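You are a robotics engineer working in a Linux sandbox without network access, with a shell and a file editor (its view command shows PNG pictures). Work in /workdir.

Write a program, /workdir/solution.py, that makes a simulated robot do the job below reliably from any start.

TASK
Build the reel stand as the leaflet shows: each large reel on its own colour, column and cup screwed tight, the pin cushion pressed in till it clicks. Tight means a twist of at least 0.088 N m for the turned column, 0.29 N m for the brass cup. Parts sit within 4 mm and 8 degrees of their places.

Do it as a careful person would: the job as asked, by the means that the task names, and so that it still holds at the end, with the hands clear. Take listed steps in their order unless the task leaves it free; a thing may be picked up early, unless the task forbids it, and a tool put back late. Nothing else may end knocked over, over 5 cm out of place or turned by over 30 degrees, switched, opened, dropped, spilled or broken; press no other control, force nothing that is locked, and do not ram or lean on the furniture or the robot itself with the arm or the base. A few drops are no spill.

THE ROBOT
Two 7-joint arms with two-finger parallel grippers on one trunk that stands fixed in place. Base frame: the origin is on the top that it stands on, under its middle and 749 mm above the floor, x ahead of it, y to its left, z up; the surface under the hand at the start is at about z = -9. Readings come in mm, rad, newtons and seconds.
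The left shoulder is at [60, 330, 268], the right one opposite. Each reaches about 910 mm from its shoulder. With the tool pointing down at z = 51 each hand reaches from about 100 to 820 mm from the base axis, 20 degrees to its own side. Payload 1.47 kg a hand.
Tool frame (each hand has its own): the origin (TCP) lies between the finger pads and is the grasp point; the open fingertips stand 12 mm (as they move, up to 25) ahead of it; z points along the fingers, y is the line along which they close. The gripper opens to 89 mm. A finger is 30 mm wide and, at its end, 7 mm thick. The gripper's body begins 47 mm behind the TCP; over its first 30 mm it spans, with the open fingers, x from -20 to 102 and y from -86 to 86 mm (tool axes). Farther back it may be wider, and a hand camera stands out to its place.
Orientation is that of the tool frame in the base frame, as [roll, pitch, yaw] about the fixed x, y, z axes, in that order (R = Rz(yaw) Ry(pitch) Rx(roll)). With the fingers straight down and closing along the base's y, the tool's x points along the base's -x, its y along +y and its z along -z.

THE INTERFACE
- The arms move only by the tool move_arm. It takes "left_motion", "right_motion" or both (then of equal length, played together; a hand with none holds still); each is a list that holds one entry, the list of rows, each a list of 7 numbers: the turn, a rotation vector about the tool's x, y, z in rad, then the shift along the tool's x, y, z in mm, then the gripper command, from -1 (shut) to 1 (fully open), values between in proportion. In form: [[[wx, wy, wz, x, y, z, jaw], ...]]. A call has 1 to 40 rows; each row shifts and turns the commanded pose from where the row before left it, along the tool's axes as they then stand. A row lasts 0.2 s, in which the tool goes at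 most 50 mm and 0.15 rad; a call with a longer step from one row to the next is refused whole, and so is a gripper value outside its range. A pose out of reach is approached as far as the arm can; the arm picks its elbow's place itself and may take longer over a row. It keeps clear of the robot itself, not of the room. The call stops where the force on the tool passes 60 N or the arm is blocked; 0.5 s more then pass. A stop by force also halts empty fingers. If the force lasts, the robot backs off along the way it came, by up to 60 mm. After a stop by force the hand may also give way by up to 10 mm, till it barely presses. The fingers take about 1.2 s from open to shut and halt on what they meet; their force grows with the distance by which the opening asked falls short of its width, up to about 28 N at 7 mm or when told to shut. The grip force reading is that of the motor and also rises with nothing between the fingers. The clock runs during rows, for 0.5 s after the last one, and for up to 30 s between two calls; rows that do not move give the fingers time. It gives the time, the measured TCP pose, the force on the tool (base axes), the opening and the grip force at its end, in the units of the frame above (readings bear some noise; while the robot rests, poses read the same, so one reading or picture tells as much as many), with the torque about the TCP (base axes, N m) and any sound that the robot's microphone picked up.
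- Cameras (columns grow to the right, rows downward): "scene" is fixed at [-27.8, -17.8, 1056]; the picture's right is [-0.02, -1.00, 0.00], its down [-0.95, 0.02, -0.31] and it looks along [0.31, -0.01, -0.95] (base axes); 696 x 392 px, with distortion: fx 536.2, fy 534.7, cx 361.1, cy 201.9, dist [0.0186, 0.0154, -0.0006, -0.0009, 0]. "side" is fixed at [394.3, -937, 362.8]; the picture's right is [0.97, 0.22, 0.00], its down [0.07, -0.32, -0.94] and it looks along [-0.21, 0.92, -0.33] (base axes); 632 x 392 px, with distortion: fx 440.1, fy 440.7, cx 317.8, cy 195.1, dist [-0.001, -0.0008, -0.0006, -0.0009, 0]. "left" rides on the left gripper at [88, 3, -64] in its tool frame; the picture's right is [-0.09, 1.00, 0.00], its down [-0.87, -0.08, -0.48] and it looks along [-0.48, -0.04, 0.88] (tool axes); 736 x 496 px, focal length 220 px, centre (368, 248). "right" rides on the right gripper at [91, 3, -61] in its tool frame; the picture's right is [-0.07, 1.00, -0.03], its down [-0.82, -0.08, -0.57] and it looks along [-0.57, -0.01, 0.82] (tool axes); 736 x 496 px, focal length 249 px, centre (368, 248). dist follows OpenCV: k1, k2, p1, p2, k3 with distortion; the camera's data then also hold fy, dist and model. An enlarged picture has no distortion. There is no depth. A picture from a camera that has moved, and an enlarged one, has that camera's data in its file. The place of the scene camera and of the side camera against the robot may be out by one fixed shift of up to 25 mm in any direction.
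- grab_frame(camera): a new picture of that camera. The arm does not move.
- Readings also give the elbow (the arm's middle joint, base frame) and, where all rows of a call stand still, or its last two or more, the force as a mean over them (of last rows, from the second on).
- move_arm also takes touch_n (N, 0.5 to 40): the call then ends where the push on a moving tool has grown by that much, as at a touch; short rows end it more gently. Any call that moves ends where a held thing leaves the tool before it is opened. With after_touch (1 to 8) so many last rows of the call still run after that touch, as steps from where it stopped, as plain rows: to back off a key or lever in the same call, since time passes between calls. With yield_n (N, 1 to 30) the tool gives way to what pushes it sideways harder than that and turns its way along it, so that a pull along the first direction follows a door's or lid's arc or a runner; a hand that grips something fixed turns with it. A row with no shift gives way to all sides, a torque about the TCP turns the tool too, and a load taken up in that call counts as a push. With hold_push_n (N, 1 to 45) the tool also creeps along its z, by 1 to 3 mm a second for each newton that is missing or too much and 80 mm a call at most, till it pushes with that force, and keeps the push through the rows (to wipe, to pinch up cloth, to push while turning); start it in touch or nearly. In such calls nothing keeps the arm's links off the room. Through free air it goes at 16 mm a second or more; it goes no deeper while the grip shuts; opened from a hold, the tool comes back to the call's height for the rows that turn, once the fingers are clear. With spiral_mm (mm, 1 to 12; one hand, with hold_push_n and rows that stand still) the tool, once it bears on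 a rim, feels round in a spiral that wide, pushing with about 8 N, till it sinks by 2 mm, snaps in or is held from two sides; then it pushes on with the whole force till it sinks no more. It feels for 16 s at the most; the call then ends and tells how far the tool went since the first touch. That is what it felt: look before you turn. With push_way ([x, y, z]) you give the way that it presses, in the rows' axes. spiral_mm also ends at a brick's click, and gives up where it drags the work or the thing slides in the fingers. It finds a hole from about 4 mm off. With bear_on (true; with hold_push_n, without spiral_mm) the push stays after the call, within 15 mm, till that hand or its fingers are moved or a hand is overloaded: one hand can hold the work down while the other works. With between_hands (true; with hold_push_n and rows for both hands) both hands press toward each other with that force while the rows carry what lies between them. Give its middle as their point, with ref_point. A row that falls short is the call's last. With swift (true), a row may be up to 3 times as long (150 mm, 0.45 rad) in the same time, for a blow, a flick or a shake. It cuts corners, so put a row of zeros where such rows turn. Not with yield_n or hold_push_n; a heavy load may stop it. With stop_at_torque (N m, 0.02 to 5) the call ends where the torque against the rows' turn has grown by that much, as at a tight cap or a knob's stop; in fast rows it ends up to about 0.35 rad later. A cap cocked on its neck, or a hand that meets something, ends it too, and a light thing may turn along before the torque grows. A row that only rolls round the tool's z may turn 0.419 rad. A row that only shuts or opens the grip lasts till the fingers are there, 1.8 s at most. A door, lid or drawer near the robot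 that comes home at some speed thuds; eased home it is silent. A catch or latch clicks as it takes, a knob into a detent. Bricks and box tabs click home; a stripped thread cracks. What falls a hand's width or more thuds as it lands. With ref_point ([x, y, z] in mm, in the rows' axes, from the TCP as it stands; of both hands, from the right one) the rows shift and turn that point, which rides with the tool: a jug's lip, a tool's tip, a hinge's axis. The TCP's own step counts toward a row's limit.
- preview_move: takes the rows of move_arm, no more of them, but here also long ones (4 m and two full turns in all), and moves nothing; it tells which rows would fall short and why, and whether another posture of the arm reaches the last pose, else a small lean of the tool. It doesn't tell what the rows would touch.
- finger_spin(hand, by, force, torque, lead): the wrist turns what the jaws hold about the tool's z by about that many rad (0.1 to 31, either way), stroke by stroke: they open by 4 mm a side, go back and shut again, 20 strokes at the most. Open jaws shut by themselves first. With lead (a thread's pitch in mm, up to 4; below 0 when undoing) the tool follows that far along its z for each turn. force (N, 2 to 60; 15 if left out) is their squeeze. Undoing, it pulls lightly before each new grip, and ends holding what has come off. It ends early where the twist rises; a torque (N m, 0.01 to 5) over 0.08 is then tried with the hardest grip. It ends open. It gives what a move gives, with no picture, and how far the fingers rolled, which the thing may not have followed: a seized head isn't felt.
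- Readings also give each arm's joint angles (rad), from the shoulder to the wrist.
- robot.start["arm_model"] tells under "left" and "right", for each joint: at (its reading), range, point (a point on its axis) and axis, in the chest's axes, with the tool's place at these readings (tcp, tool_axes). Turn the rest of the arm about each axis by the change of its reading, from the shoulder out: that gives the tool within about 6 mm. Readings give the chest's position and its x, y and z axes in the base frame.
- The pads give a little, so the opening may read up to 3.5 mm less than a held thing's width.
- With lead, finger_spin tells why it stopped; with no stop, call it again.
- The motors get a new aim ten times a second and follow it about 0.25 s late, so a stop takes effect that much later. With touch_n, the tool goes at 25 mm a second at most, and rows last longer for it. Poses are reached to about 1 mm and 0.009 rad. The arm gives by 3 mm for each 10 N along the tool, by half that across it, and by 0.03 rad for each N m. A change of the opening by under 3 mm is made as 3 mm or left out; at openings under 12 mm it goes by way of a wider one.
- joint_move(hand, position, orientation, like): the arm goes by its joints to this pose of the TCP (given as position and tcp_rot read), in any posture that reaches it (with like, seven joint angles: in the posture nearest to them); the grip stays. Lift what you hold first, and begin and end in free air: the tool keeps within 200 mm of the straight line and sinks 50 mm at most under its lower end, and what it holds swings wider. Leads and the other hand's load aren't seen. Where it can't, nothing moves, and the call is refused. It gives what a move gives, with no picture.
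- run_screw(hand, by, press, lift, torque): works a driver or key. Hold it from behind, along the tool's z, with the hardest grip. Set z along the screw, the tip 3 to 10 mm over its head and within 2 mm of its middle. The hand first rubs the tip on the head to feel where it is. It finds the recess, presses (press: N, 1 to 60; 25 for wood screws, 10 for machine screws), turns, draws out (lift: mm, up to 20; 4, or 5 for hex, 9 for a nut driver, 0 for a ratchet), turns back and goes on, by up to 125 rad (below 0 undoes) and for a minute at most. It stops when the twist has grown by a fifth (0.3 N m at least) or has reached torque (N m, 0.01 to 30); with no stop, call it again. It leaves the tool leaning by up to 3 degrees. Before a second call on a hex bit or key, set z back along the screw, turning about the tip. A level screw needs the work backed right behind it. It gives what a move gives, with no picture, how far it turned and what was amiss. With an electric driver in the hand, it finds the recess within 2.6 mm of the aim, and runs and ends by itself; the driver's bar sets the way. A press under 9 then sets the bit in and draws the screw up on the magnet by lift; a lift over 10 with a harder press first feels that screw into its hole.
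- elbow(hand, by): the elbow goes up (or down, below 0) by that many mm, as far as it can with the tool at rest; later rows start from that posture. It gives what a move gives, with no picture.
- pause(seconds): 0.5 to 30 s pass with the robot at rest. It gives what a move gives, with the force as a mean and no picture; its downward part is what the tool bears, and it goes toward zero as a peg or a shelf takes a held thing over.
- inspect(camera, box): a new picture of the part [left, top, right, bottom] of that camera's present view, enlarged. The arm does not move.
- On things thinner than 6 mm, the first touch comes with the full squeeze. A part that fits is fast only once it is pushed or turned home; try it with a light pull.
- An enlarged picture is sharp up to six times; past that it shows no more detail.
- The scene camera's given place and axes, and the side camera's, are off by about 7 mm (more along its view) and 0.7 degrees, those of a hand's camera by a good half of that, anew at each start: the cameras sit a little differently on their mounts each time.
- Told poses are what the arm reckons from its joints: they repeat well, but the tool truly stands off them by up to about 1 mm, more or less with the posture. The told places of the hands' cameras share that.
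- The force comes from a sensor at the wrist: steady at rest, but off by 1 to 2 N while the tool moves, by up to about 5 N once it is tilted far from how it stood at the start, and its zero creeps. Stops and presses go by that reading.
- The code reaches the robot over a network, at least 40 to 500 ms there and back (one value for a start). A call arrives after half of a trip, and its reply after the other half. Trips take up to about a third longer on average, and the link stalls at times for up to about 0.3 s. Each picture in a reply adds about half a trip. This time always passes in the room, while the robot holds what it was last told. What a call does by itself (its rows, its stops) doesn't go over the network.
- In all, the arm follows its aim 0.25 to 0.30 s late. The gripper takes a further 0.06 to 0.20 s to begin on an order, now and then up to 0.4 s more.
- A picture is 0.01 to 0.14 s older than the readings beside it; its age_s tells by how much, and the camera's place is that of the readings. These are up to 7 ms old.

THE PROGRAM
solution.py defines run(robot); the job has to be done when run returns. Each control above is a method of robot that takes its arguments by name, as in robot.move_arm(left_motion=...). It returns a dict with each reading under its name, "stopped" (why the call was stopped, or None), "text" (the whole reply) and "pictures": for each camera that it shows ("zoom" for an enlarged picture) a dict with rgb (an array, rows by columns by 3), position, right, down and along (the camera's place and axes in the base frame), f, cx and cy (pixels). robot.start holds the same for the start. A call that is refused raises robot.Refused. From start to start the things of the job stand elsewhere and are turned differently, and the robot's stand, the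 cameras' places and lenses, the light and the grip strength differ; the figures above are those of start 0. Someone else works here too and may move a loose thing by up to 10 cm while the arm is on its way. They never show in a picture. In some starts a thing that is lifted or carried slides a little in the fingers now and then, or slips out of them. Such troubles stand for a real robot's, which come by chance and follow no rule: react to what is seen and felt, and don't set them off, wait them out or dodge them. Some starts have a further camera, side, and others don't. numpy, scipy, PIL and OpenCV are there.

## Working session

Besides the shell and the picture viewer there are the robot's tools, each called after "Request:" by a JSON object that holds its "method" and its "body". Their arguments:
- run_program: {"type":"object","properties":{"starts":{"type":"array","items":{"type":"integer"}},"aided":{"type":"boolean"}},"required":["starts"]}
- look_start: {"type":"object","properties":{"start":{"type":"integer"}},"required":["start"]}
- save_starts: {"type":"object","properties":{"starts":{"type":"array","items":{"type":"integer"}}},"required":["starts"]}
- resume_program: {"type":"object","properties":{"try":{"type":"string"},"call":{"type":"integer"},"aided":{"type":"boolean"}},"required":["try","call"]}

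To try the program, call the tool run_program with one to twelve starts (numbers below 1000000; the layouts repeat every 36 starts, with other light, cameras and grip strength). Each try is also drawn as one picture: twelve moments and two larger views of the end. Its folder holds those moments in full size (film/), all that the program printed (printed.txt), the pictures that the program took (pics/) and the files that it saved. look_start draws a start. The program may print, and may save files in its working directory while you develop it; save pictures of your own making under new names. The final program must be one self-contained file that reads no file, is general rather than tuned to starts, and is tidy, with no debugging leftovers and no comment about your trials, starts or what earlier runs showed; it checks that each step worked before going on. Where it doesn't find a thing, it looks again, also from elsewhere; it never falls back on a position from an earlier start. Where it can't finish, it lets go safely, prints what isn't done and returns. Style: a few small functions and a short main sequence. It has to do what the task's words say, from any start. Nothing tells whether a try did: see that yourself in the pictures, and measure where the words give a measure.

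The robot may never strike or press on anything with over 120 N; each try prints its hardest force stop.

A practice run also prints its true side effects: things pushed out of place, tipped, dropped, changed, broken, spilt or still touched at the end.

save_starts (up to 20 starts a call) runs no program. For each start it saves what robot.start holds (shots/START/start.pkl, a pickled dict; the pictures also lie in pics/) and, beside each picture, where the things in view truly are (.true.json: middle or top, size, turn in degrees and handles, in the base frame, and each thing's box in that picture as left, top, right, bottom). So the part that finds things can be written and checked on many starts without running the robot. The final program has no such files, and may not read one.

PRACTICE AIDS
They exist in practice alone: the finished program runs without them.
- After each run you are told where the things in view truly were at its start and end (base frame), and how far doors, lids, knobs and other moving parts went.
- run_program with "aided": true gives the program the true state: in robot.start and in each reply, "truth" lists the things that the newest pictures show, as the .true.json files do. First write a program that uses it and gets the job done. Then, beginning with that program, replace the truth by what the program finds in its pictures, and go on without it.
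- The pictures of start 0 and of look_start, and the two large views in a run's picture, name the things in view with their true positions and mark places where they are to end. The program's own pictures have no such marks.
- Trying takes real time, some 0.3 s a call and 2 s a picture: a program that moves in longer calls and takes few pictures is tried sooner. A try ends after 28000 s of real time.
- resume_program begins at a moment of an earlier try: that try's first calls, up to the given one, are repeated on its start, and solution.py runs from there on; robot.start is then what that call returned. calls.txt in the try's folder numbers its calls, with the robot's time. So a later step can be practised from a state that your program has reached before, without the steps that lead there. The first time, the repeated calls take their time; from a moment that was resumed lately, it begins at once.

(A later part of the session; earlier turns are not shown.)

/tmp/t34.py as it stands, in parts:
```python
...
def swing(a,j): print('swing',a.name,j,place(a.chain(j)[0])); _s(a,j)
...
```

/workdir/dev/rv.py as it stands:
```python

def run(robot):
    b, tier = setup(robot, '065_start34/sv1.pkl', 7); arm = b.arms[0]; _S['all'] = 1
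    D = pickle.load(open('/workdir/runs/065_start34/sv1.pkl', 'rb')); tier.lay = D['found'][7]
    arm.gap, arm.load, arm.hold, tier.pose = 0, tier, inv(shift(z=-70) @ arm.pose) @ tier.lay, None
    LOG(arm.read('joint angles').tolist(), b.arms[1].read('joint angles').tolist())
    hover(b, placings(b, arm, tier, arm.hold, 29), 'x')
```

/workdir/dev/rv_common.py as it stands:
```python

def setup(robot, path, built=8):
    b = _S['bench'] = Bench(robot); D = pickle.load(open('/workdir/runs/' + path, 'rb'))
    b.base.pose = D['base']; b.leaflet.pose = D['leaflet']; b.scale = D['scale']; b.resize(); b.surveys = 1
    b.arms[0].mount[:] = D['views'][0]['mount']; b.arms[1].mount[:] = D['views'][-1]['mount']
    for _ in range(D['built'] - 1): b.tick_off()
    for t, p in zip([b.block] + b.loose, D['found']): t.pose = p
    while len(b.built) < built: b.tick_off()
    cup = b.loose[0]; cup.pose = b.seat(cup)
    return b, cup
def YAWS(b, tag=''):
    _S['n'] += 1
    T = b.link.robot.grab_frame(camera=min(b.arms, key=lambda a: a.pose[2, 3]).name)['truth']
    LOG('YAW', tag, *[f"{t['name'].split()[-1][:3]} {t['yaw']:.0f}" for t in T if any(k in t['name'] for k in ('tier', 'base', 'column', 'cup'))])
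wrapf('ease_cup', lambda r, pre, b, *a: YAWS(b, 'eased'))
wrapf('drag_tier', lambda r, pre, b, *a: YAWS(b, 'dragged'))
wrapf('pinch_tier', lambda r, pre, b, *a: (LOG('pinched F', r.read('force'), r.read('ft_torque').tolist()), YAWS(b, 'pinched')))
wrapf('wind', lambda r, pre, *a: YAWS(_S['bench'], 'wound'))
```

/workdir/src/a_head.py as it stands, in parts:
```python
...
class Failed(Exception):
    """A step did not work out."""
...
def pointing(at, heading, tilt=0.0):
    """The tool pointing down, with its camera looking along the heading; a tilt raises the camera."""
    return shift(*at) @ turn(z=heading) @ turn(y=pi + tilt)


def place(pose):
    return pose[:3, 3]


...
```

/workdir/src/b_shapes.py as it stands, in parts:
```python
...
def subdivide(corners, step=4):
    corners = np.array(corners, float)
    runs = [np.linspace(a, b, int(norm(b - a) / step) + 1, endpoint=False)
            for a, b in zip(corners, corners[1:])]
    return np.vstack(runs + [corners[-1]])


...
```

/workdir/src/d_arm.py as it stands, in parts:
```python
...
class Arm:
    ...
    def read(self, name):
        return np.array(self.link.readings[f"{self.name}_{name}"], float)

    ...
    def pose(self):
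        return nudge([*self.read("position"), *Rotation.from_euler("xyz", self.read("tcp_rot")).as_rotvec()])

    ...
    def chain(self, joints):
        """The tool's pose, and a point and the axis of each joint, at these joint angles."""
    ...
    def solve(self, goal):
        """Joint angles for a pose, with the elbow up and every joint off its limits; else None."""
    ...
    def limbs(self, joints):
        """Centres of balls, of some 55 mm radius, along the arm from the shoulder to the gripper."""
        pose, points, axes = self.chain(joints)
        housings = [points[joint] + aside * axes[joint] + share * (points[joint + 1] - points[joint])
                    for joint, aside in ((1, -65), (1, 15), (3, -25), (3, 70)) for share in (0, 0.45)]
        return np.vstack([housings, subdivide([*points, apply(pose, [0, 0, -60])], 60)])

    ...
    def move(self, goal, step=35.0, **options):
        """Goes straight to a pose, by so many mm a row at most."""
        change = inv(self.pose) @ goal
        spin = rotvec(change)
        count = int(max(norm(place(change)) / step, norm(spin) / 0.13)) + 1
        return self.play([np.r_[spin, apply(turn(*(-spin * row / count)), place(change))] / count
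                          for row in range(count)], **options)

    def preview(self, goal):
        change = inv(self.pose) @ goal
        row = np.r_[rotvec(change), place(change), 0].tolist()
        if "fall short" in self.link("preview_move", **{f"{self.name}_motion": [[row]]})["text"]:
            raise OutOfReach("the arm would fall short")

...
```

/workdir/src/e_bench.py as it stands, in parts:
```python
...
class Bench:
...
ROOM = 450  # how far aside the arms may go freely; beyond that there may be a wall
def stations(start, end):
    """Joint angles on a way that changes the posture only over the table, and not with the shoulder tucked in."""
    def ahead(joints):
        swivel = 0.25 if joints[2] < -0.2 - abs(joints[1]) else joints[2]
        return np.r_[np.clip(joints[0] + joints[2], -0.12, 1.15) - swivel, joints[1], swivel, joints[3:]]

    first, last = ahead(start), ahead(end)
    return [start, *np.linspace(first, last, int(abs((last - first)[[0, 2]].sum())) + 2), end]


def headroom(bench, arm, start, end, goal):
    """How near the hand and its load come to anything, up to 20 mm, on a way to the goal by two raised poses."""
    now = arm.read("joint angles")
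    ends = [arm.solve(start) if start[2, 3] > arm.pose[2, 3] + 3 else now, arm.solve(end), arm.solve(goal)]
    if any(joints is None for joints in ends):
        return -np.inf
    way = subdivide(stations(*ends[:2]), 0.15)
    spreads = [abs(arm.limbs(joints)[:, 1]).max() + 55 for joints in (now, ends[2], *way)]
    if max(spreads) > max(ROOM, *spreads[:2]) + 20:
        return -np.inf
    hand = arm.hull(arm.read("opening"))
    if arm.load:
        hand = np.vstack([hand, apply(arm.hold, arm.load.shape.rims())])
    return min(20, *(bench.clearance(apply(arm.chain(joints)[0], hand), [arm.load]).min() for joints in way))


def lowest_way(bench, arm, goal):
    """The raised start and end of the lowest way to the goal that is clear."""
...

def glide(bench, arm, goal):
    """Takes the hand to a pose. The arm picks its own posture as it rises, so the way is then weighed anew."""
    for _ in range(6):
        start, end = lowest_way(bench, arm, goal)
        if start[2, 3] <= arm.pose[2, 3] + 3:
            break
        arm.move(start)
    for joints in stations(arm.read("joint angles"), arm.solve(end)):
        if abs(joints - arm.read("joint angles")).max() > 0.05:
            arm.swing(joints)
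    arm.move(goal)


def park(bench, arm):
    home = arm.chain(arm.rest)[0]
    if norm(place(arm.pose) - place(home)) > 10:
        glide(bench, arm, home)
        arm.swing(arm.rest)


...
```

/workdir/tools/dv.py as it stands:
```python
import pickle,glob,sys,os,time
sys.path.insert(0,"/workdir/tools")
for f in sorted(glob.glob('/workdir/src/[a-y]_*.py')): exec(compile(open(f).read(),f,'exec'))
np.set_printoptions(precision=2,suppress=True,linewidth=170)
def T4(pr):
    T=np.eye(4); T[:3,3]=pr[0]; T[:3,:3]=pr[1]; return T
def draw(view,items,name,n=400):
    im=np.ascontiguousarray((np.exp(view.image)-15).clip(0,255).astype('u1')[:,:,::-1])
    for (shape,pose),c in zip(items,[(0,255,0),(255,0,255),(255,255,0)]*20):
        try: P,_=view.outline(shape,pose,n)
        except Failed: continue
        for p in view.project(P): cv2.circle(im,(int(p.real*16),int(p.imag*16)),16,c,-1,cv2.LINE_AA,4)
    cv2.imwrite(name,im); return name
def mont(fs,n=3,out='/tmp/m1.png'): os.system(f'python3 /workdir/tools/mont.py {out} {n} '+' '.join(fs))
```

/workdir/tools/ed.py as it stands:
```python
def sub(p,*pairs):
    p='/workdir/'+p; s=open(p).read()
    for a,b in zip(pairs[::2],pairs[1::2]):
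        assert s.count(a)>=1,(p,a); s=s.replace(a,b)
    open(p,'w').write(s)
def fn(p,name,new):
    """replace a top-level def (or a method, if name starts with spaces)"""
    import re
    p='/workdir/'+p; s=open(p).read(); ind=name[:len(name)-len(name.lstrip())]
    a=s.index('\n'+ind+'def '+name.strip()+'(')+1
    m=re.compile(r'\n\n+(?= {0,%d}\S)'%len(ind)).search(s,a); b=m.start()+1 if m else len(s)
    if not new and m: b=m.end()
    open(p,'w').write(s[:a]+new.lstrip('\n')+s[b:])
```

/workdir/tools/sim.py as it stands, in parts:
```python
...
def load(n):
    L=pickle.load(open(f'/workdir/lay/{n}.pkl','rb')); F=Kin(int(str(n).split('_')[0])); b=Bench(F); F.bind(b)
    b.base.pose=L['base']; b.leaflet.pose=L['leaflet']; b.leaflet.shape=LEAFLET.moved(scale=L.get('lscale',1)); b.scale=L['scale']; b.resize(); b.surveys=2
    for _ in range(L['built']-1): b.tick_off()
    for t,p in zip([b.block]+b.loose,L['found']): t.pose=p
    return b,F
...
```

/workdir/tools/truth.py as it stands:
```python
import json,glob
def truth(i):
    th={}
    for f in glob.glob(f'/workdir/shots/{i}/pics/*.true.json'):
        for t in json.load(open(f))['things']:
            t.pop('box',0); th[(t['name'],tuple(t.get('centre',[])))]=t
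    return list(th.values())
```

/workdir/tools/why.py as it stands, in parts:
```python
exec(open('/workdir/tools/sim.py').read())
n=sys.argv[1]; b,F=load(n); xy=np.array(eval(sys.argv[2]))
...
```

```bash
cd /workdir; cat tools/off.py | cut -c1-200; cat > /tmp/t1.py <<'EOF'
import sys; sys.argv=['x']
exec(open('/workdir/tools/sim.py').read())
b,F=load(34)
arm=b.arms[0]
now=np.array([-0.787, 0.522, 2.388, 1.866, -0.356, 1.665, 1.025])
print(arm.model['range'])
T=arm.chain(now)[0]; print(place(T), arm.solve(T))
for sp in range(4):
  goal=pointing((318,165,400),sp*pi/2); e=arm.solve(goal)
  if e is None: continue
  print('end',e.round(2).tolist())
  for j in subdivide(stations(now,e),0.3):
    print(j.round(2).tolist(), place(arm.chain(j)[0]).round(), abs(arm.limbs(j)[:,1]).max()+55)
  break
EOF
python3 /tmp/t1.py
```

```text
# offline bench from saved survey data
exec(open('/workdir/tools/dv.py').read())
from truth import truth
KEY={'tier':'tier','block':'block','cup':'cup','large reel':'large','small reel':'small','cushion':'cushion','column':'column','pin':'brass pin'}
def mkview(d):
    v=View.__new__(View); v.__dict__.update(d); v.image=np.float32(v.image); v.screens=[]; v.fields={}; v.hand=[(Shape(*s),p) for s,p in d.get('hand',[])]; return v
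def mkbench(D):
    b=Bench.__new__(Bench); b.base,b.block=Thing('base',BASE,pose=D['base']),Thing('block',BLOCK); b.leaflet=Thing('leaflet',LEAFLET,pose=D.get('leaflet')); b.feet=Thing('robot',ROBOT_FEET,pose=np.eye
    b.scale=D['scale']; b.built=[b.base]; b.misses=[]; b.surveys=int(os.environ.get("SV",2)); b.loose=parts_list(); b.resize(); return b
class Fake:
    Refused=KeyError
    def __init__(s,n): s.start=pickle.load(open(f'/workdir/shots/{n%36}/start.pkl','rb'))
    def grab_frame(s,camera): return s.start
def fullbench(D,n,key='found'):
    b=Bench(Fake(n)); b.base.pose=D['base']; b.leaflet.pose=D['leaflet']; b.scale=D['scale']; b.resize(); b.surveys=2
    for _ in range(D['built']-1): b.tick_off()
    for t,p in zip([b.block]+b.loose,D[key]): t.pose=p
    return b
[[-3.05  3.05]
 [-2.02  2.06]
 [-3.05  3.05]
 [-0.05  3.16]
 [-3.05  3.05]
 [-1.66  3.11]
 [-3.05  3.05]]
[165.9  -26.89 399.84] [ 0.29 -0.49  0.72  1.87  0.31  1.65  0.35]
end [-0.25, -0.67, 0.5, 2.03, 0.31, 1.71, -2.94]
[-0.79, 0.52, 2.39, 1.87, -0.36, 1.66, 1.02] [166. -27. 400.] 488.37988579873183
[-1.01, 0.52, 2.39, 1.87, -0.36, 1.66, 1.02] [243.   6. 400.] 508.8208211151108
[-1.24, 0.52, 2.39, 1.87, -0.36, 1.66, 1.02] [311.  55. 400.] 522.9870088118173
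[-1.18, 0.45, 2.27, 1.88, -0.31, 1.67, 0.78] [314.  53. 365.] 502.0122833770421
[-1.11, 0.37, 2.15, 1.89, -0.27, 1.67, 0.53] [316.  55. 334.] 480.87674195651664
[-1.05, 0.3, 2.03, 1.9, -0.23, 1.67, 0.28] [318.  60. 309.] 459.94824199280885
[-0.99, 0.22, 1.92, 1.91, -0.19, 1.68, 0.03] [320.  68. 288.] 439.5905075614706
[-0.93, 0.15, 1.8, 1.92, -0.15, 1.68, -0.21] [322.  77. 272.] 424.57602838137353
[-0.87, 0.08, 1.68, 1.93, -0.11, 1.68, -0.46] [325.  88. 262.] 411.6436957813369
[-0.81, 0.0, 1.56, 1.94, -0.07, 1.68, -0.71] [328.  99. 257.] 400.0253663462056
[-0.74, -0.07, 1.45, 1.95, -0.02, 1.69, -0.96] [332. 109. 257.] 395.9364359394857
[-0.68, -0.15, 1.33, 1.96, 0.02, 1.69, -1.2] [335. 119. 262.] 396.5422388248832
[-0.62, -0.22, 1.21, 1.97, 0.06, 1.69, -1.45] [337. 128. 272.] 397.1036632301836
[-0.56, -0.29, 1.09, 1.98, 0.1, 1.69, -1.7] [339. 136. 286.] 397.61856908918725
[-0.5, -0.37, 0.98, 1.99, 0.14, 1.7, -1.95] [339. 143. 303.] 398.08499365746343
[-0.44, -0.44, 0.86, 2.0, 0.18, 1.7, -2.2] [337. 149. 324.] 398.50115899403943
[-0.37, -0.52, 0.74, 2.01, 0.22, 1.7, -2.44] [333. 154. 347.] 398.86547873864697
[-0.31, -0.59, 0.62, 2.02, 0.26, 1.7, -2.69] [327. 159. 373.] 399.17656415869095
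[-0.25, -0.67, 0.5, 2.03, 0.31, 1.71, -2.94] [318. 165. 400.] 399.4332294428915
[-0.25, -0.67, 0.5, 2.03, 0.31, 1.71, -2.94] [318. 165. 400.] 399.4332294428915
```

```bash
cd /workdir; cat > /tmp/e1.py <<'EOF'
exec(open('/workdir/tools/ed.py').read())
sub('src/e_bench.py', """    way = subdivide(stations(*ends[:2]), 0.15)
    spreads = [abs(arm.limbs(joints)[:, 1]).max() + 55 for joints in (now, ends[2], *way)]
    if max(spreads) > max(ROOM, *spreads[:2]) + 20:
""", """    way = subdivide(stations(*ends[:2]), 0.15)
    spreads = [abs(arm.limbs(joints)[:, 1]).max() + 55 for joints in (now, ahead(now), ends[2], *way)]
    if max(spreads) > max(ROOM, *spreads[:3]) + 20:
""")
fn('src/e_bench.py', 'stations', '''def ahead(joints):
    """The nearest posture that is over the table, and does not have the shoulder tucked in."""
    swivel = 0.25 if joints[2] < -0.2 - abs(joints[1]) else joints[2]
    return np.r_[np.clip(joints[0] + joints[2], -0.12, 1.15) - swivel, joints[1], swivel, joints[3:]]


def stations(start, end):
    """Joint angles on a way that changes the posture only with the arm ahead."""
    first, last = ahead(start), ahead(end)
    return [start, *np.linspace(first, last, int(abs((last - first)[[0, 2]].sum())) + 2), end]
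''')
fn('src/e_bench.py', 'glide', '''def glide(bench, arm, goal):
    """Takes the hand to a pose. The arm picks its own posture as it rises, so the way is then weighed anew."""
    start, end = lowest_way(bench, arm, goal)
    for _ in range(5):
        if start[2, 3] > arm.pose[2, 3] + 3:
            arm.move(start)
            with suppress(OutOfReach):
                start, end = lowest_way(bench, arm, goal)
    for joints in stations(arm.read("joint angles"), arm.solve(end)):
        if abs(joints - arm.read("joint angles")).max() > 0.05:
            arm.swing(joints)
    arm.move(goal)
''')
EOF
python3 /tmp/e1.py; grep -n "ahead" src/*.py | cut -c1-150; tools/mk dev/hooks.py dev/rv_common.py dev/rv.py
```

```text
src/d_arm.py:4:TIP = 24.5  # how far the fingertips stand ahead of the tool point
src/e_bench.py:153:def ahead(joints):
src/e_bench.py:160:    """Joint angles on a way that changes the posture only with the arm ahead."""
src/e_bench.py:161:    first, last = ahead(start), ahead(end)
src/e_bench.py:172:    spreads = [abs(arm.limbs(joints)[:, 1]).max() + 55 for joints in (now, ahead(now), ends[2], *way)]
src/f_find.py:10:    views, (ahead, aside, _) = [], circle(5, 30)[bench.surveys % 5] * (bench.surveys > 0)
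src/f_find.py:15:            travel(bench, arm, pointing((x - abs(ahead), arm.side * (y - abs(aside)), 400), pi, tilt))
src/h_job.py:164:    """Takes the elbow away from a wall at the side, and the hand away from the leaflet ahead."""
1656 /workdir/solution.py
```

Request:
{"method": "resume_program", "body": {"try": "065_start34", "call": 390, "aided": true}}

```text
start 34: the program crashed; ended at 715 s after 35 calls; force stops 0; side effects: none; picture: runs/068_start34/film.png
truly, at the start (base frame, mm): reel stand base middle [320.0, 165.0, 28.0], turned -92.0 degrees; large red reel middle [153.0, 96.0, 23.0], turned -139.0 degrees; large yellow reel middle [475.0, 102.0, 23.0], turned 155.0 degrees; large green reel middle [344.0, 414.0, 23.0], turned 134.0 degrees; large blue reel middle [524.0, -229.0, 23.0], turned -135.0 degrees; large pink reel middle [257.0, 421.0, 23.0], turned -31.0 degrees; upper tier middle [168.0, -27.0, 14.0], turned -35.0 degrees; brass pin middle [386.0, -15.0, 28.0], turned -143.0 degrees; small white reel middle [328.0, -208.0, 15.0], turned 101.0 degrees; brass pin middle [381.0, -52.0, 28.0], turned -121.0 degrees; small white reel middle [366.0, 325.0, 15.0], turned 104.0 degrees; brass pin middle [376.0, -90.0, 28.0], turned 27.0 degrees; small white reel middle [164.0, -218.0, 15.0], turned 39.0 degrees; brass pin middle [371.0, -127.0, 28.0], turned 46.0 degrees; small white reel middle [518.0, 394.0, 15.0], turned -168.0 degrees; turned column middle [470.0, 198.0, 15.0], turned -30.0 degrees
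truly, at the end (base frame, mm): reel stand base middle [319.0, 165.0, 28.0], turned -92.0 degrees; large red reel middle [257.0, 166.0, 42.0], turned -85.0 degrees; large yellow reel middle [298.0, 106.0, 42.0], turned -111.0 degrees; large green reel middle [369.0, 126.0, 42.0], turned 144.0 degrees; large blue reel middle [372.0, 201.0, 42.0], turned -121.0 degrees; large pink reel middle [302.0, 225.0, 42.0], turned 92.0 degrees; upper tier middle [231.0, 258.0, 45.0], turned 8.0 degrees; brass pin middle [386.0, -15.0, 28.0], turned -143.0 degrees; small white reel middle [328.0, -208.0, 15.0], turned 101.0 degrees; brass pin middle [381.0, -52.0, 28.0], turned -121.0 degrees; small white reel middle [366.0, 325.0, 15.0], turned 104.0 degrees; brass pin middle [376.0, -90.0, 28.0], turned 27.0 degrees; small white reel middle [164.0, -218.0, 15.0], turned 39.0 degrees; brass pin middle [371.0, -127.0, 28.0], turned 46.0 degrees; small white reel middle [518.0, 394.0, 15.0], turned -168.0 degrees; turned column middle [319.0, 165.0, 77.0], turned -24.0 degrees
Traceback (most recent call last):
  File "solution.py", line 555, in swing
    stop = self.link("joint_move", hand=self.name, position=place(goal).tolist(),
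           ~~~~~~~~~^^^^^^^^^^^^^^^^^^^^^^^^^^^^^^^^^^^^^^^^^^^^^^^^^^^^^^^^^^^^^
  File "solution.py", line 1552, in call
    try: r = _call(self, control, **k)
             ~~~~~^^^^^^^^^^^^^^^^^^^^
  File "solution.py", line 435, in __call__
    raise OutOfReach(f"{control} was refused: {refusal}") from None
<run_path>.OutOfReach: joint_move was refused: it found no way there; nothing moved

During handling of the above exception, another exception occurred:

Traceback (most recent call last):
  File "solution.py", line 1656, in run
    hover(b, placings(b, arm, tier, arm.hold, 29), 'x')
    ~~~~~^^^^^^^^^^^^^^^^^^^^^^^^^^^^^^^^^^^^^^^^^^^^^^
  File "solution.py", line 1576, in g
    try: r = f(*a, **k)
             ~^^^^^^^^^
  File "solution.py", line 810, in hover
    travel(bench, arm, HOVER @ tool)
    ~~~~~~^^^^^^^^^^^^^^^^^^^^^^^^^^
  File "solution.py", line 802, in travel
    glide(bench, arm, goal)
    ~~~~~^^^^^^^^^^^^^^^^^^
  File "solution.py", line 1576, in g
    try: r = f(*a, **k)
             ~^^^^^^^^^
  File "solution.py", line 789, in glide
    arm.swing(joints)
    ~~~~~~~~~^^^^^^^^
  File "solution.py", line 562, in swing
    self.move(self.chain(step)[0])
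    ~~~~~~~~~^^^^^^^^^^^^^^^^^^^^^
  File "solution.py", line 541, in move
    return self.play([np.r_[spin, apply(turn(*(-spin * row / count)), place(change))] / count
           ~~~~~~~~~^^^^^^^^^^^^^^^^^^^^^^^^^^^^^^^^^^^^^^^^^^^^^^^^^^^^^^^^^^^^^^^^^^^^^^^^^
  File "solution.py", line 531, in play
    raise Failed(stop)
<run_path>.Failed: stopped in row 2 (left hand): the held thing left the tool; the commanded pose is now the measured one
```

```bash
cd /workdir; cut -c1-260 runs/068_start34/log.txt | head -60
```

```text
2 [-0.714, 0.328, 1.99, 2.541, -0.438, 0.784, 1.005] [-0.124, 0.0, 0.12, 1.1, 0.002, 2.351, -0.003]
3 move_arm [166.0, -26.7, 199.0] [-0.819, 0.525, 2.199, 2.41, -0.475, 1.107, 1.068]
4 move_arm [166.0, -27.0, 241.0] [-0.824, 0.565, 2.262, 2.321, -0.457, 1.237, 1.07]
5 move_arm [166.3, -26.6, 299.4] [-0.836, 0.576, 2.34, 2.178, -0.414, 1.4, 1.054]
6 move_arm [166.1, -26.9, 400.7] [-0.787, 0.522, 2.388, 1.862, -0.354, 1.667, 1.025]
7 joint_move [311.0, 55.2, 401.0] [-1.194, 0.543, 2.367, 1.861, -0.375, 1.677, 1.047]
8     REFUSED joint_move was refused: it found no way there; nothing moved [-1.194, 0.543, 2.367, 1.861, -0.375, 1.677, 1.047] [-0.25, -0.76, 0.58, 2.35, 0.39, 1.46, 0.12]
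8 preview_move None None
9 move_arm [303.7, 49.6, 312.6] [-1.08, 0.344, 2.122, 1.927, -0.251, 1.646, 0.902]
10 preview_move None None
11 move_arm [297.1, 66.0, 247.7] [-0.977, 0.14, 1.901, 2.002, -0.134, 1.611, 0.757]
12 preview_move None None
13 move_arm [300.0, 94.9, 213.1] [-0.974, -0.002, 1.792, 2.07, -0.058, 1.585, 0.661]
14 preview_move None None
15 move_arm [305.6, 123.1, 204.1] [-1.059, 0.152, 1.864, 2.14, -0.178, 1.567, 0.789]
16 preview_move None None
17 move_arm [313.4, 146.1, 219.4] [-1.21, 0.393, 2.03, 2.197, -0.337, 1.588, 0.955]
18 preview_move None None
19 move_arm [319.7, 158.7, 252.1] [-1.379, 0.637, 2.232, 2.262, -0.456, 1.585, 1.063]
20 preview_move None None
21 move_arm [318.5, 166.0, 300.6] [-1.504, 0.892, 2.429, 2.334, -0.541, 1.564, 1.11]
22     REFUSED joint_move was refused: it found no way there; nothing moved [-1.504, 0.892, 2.429, 2.334, -0.541, 1.564, 1.11] [-0.25, -0.76, 0.58, 2.35, 0.39, 1.46, 0.12]
22 preview_move None None
23 move_arm [293.7, 152.7, 230.0] [-1.34, 0.689, 2.196, 2.335, -0.428, 1.552, 0.991]
24 preview_move None None
25 move_arm [274.1, 159.6, 182.8] [-1.171, 0.52, 1.969, 2.334, -0.34, 1.553, 0.901]
26 preview_move None None
27 move_arm [261.1, 176.5, 146.9] [-0.958, 0.363, 1.676, 2.337, -0.248, 1.545, 0.803]
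28 preview_move None None
29 move_arm [265.2, 191.5, 140.0] [-0.915, 0.332, 1.583, 2.337, -0.243, 1.552, 0.824]
30 preview_move None None
31 move_arm [279.8, 201.9, 149.6] [-1.059, 0.318, 1.693, 2.332, -0.262, 1.555, 0.85]
32 preview_move None None
33 move_arm [299.5, 198.6, 179.5] [-1.318, 0.473, 1.974, 2.335, -0.356, 1.555, 0.963]
33       l p [299.5, 198.6, 179.5] j7 0.963 F [0.0, -0.5, -0.5] Tz 0.02 o 0.0 g 23.0   the held thing left the tool
33 FAILED in glide stopped in row 2 (left hand): the held thing left the tool; the commanded pose is now the measured one left [318.4 165.3 208.5] [ 0.  0. -1.]
33 FAILED in hover stopped in row 2 (left hand): the held thing left the tool; the commanded pose is now the measured one q 0.00
```

```bash
cd /workdir; cat > /tmp/e1.py <<'EOF'
exec(open('/workdir/tools/ed.py').read())
fn('src/d_arm.py', '    swing', '''    def assume(self, joints):
        """Goes to a posture by the joints. Tells whether the robot found a way there."""
        goal = self.chain(joints)[0]
        angles = Rotation.from_matrix(goal[:3, :3]).as_euler("xyz")
        try:
            stop = self.link("joint_move", hand=self.name, position=place(goal).tolist(),
                             orientation=angles.tolist(), like=joints.tolist())["stopped"]
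        except OutOfReach:
            return False
        if stop:
            raise Failed(stop)
        return True

    def swing(self, start, end):
        """Goes from one posture to another: at one go, else in short steps, else by rows along the same way."""
        if not self.assume(end):
            for joints in subdivide([start, end], 0.4)[1:]:
                if not self.assume(joints):
                    self.preview(self.chain(joints)[0])
                    self.move(self.chain(joints)[0])
''')
sub('src/e_bench.py', """    for joints in stations(arm.read("joint angles"), arm.solve(end)):
        if abs(joints - arm.read("joint angles")).max() > 0.05:
            arm.swing(joints)
""", """    way = stations(arm.read("joint angles"), arm.solve(end))
    for last, joints in zip(way, way[1:]):
        if abs(joints - arm.read("joint angles")).max() > 0.05:
            arm.swing(last, joints)
""", "arm.swing(arm.rest)", 'arm.swing(arm.read("joint angles"), arm.rest)',
"def ahead(joints)", "def forward(joints)", "ahead(start), ahead(end)", "forward(start), forward(end)", "ahead(now)", "forward(now)")
EOF
python3 /tmp/e1.py; grep -n "swing" src/*.py; grep -n -A6 "^def subdivide" src/*.py; tools/mk dev/hooks.py dev/rv_common.py dev/rv.py
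```

```text
src/d_arm.py:147:    def swing(self, start, end):
src/e_bench.py:205:            arm.swing(last, joints)
src/e_bench.py:213:        arm.swing(arm.read("joint angles"), arm.rest)
src/b_shapes.py:30:def subdivide(corners, step=4):
src/b_shapes.py-31-    corners = np.array(corners, float)
src/b_shapes.py-32-    runs = [np.linspace(a, b, int(norm(b - a) / step) + 1, endpoint=False)
src/b_shapes.py-33-            for a, b in zip(corners, corners[1:])]
src/b_shapes.py-34-    return np.vstack(runs + [corners[-1]])
src/b_shapes.py-35-
src/b_shapes.py-36-
1664 /workdir/solution.py
```

Request:
{"method": "resume_program", "body": {"try": "065_start34", "call": 390, "aided": true}}

```text
start 34: the program ran to its end; ended at 705 s after 17 calls; force stops 0; side effects: rs tier is still touched; picture: runs/069_start34/film.png
truly, at the start (base frame, mm): reel stand base middle [320.0, 165.0, 28.0], turned -92.0 degrees; large red reel middle [153.0, 96.0, 23.0], turned -139.0 degrees; large yellow reel middle [475.0, 102.0, 23.0], turned 155.0 degrees; large green reel middle [344.0, 414.0, 23.0], turned 134.0 degrees; large blue reel middle [524.0, -229.0, 23.0], turned -135.0 degrees; large pink reel middle [257.0, 421.0, 23.0], turned -31.0 degrees; upper tier middle [168.0, -27.0, 14.0], turned -35.0 degrees; brass pin middle [386.0, -15.0, 28.0], turned -143.0 degrees; small white reel middle [328.0, -208.0, 15.0], turned 101.0 degrees; brass pin middle [381.0, -52.0, 28.0], turned -121.0 degrees; small white reel middle [366.0, 325.0, 15.0], turned 104.0 degrees; brass pin middle [376.0, -90.0, 28.0], turned 27.0 degrees; small white reel middle [164.0, -218.0, 15.0], turned 39.0 degrees; brass pin middle [371.0, -127.0, 28.0], turned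 46.0 degrees; small white reel middle [518.0, 394.0, 15.0], turned -168.0 degrees; turned column middle [470.0, 198.0, 15.0], turned -30.0 degrees
truly, at the end (base frame, mm): reel stand base middle [319.0, 165.0, 28.0], turned -92.0 degrees; large red reel middle [256.0, 167.0, 42.0], turned -84.0 degrees; large yellow reel middle [298.0, 106.0, 42.0], turned -111.0 degrees; large green reel middle [369.0, 126.0, 42.0], turned 144.0 degrees; large blue reel middle [372.0, 201.0, 42.0], turned -121.0 degrees; large pink reel middle [301.0, 225.0, 42.0], turned 93.0 degrees; upper tier middle [320.0, 166.0, 180.0], turned -2.0 degrees; brass pin middle [386.0, -15.0, 28.0], turned -143.0 degrees; small white reel middle [328.0, -208.0, 15.0], turned 101.0 degrees; brass pin middle [381.0, -52.0, 28.0], turned -121.0 degrees; small white reel middle [366.0, 325.0, 15.0], turned 104.0 degrees; brass pin middle [376.0, -90.0, 28.0], turned 27.0 degrees; small white reel middle [164.0, -218.0, 15.0], turned 39.0 degrees; brass pin middle [371.0, -127.0, 28.0], turned 46.0 degrees; small white reel middle [518.0, 394.0, 15.0], turned -168.0 degrees; turned column middle [319.0, 165.0, 77.0], turned -25.0 degrees
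```

```bash
cd /workdir; cut -c1-260 runs/069_start34/log.txt | head -60
```

```text
2 [-0.714, 0.328, 1.99, 2.541, -0.438, 0.784, 1.005] [-0.124, 0.0, 0.12, 1.1, 0.002, 2.351, -0.003]
3 move_arm [166.1, -26.6, 199.6] [-0.819, 0.527, 2.201, 2.409, -0.476, 1.108, 1.068]
4 move_arm [166.1, -26.8, 239.9] [-0.824, 0.565, 2.26, 2.325, -0.457, 1.234, 1.07]
5 move_arm [166.5, -27.1, 300.3] [-0.834, 0.574, 2.339, 2.176, -0.412, 1.401, 1.054]
6 move_arm [166.2, -27.4, 400.1] [-0.785, 0.52, 2.386, 1.864, -0.354, 1.665, 1.025]
7 joint_move [311.2, 55.2, 399.5] [-1.194, 0.541, 2.365, 1.862, -0.377, 1.677, 1.045]
8     REFUSED joint_move was refused: it found no way there; nothing moved [-1.194, 0.541, 2.365, 1.862, -0.377, 1.677, 1.045] [-0.25, -0.76, 0.58, 2.35, 0.39, 1.46, 0.12]
8 joint_move [305.0, 49.2, 310.5] [-1.058, 0.356, 2.103, 1.932, -0.264, 1.639, 0.911]
9 joint_move [299.8, 67.5, 247.1] [-0.904, 0.185, 1.836, 2.004, -0.168, 1.613, 0.792]
10 joint_move [301.3, 95.5, 211.8] [-0.829, -0.066, 1.616, 2.07, -0.007, 1.58, 0.6]
11 joint_move [307.8, 124.2, 203.8] [-0.644, -0.182, 1.339, 2.142, 0.049, 1.548, 0.529]
12 joint_move [315.1, 146.5, 218.6] [-0.496, -0.365, 1.072, 2.213, 0.157, 1.517, 0.401]
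13 joint_move [320.5, 159.0, 252.8] [-0.417, -0.59, 0.86, 2.278, 0.297, 1.499, 0.23]
14 joint_move [318.2, 165.5, 300.1] [-0.267, -0.764, 0.595, 2.349, 0.4, 1.47, 0.11]
15 move_arm [318.7, 165.5, 208.6] [-0.23, -0.738, 0.696, 2.585, 0.475, 1.197, 0.108]
16 preview_move None None
16   hover x left [318.4 165.3 138.5] tilt 0.01 rank 0 cost 0.9 of 3 ()
```

```bash
cd /workdir; tools/mk; awk 'length>120' solution.py; python3 -m pyflakes solution.py 2>/dev/null; time tools/simall 0 3 7 12 17 24 27 28 31 34 | cut -c1-220
```

```text
1545 /workdir/solution.py
0 95s ext 442 473 y 371 b 66 | column r (402,-209) c21/13 l-1.6
3 99s ext 540 493 y 361 b -5 | column r (403,-199) c20/7 l-0.6
7 90s ext 442 454 y 255 b -105 | column r (364,23) c20/7 l-0.6; FAIL large reel None
12 101s ext 522 488 y 431 b 112 | column l (307,333) c21/11 l-1.6
17 101s ext 507 466 y 324 b 18 | column r (328,209) c17/10 l-0.6
24 97s ext 442 454 y 283 b -90 | column r (265,284) c26/2 l-1.6
27 98s ext 550 486 y 398 b 122 | column l (435,326) c22/6 l-1.6
28 103s ext 539 487 y 407 b 60 | column l (393,242) c20/11 l-1.6
31 99s ext 545 527 y 358 b 21 | column r (406,65) c21/4 l-1.6
34 97s ext 445 520 y 420 b 165 | column l (482,187) c21/12 l-1.6
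real	8m20.852s
user	16m3.963s
sys	0m0.740s
```

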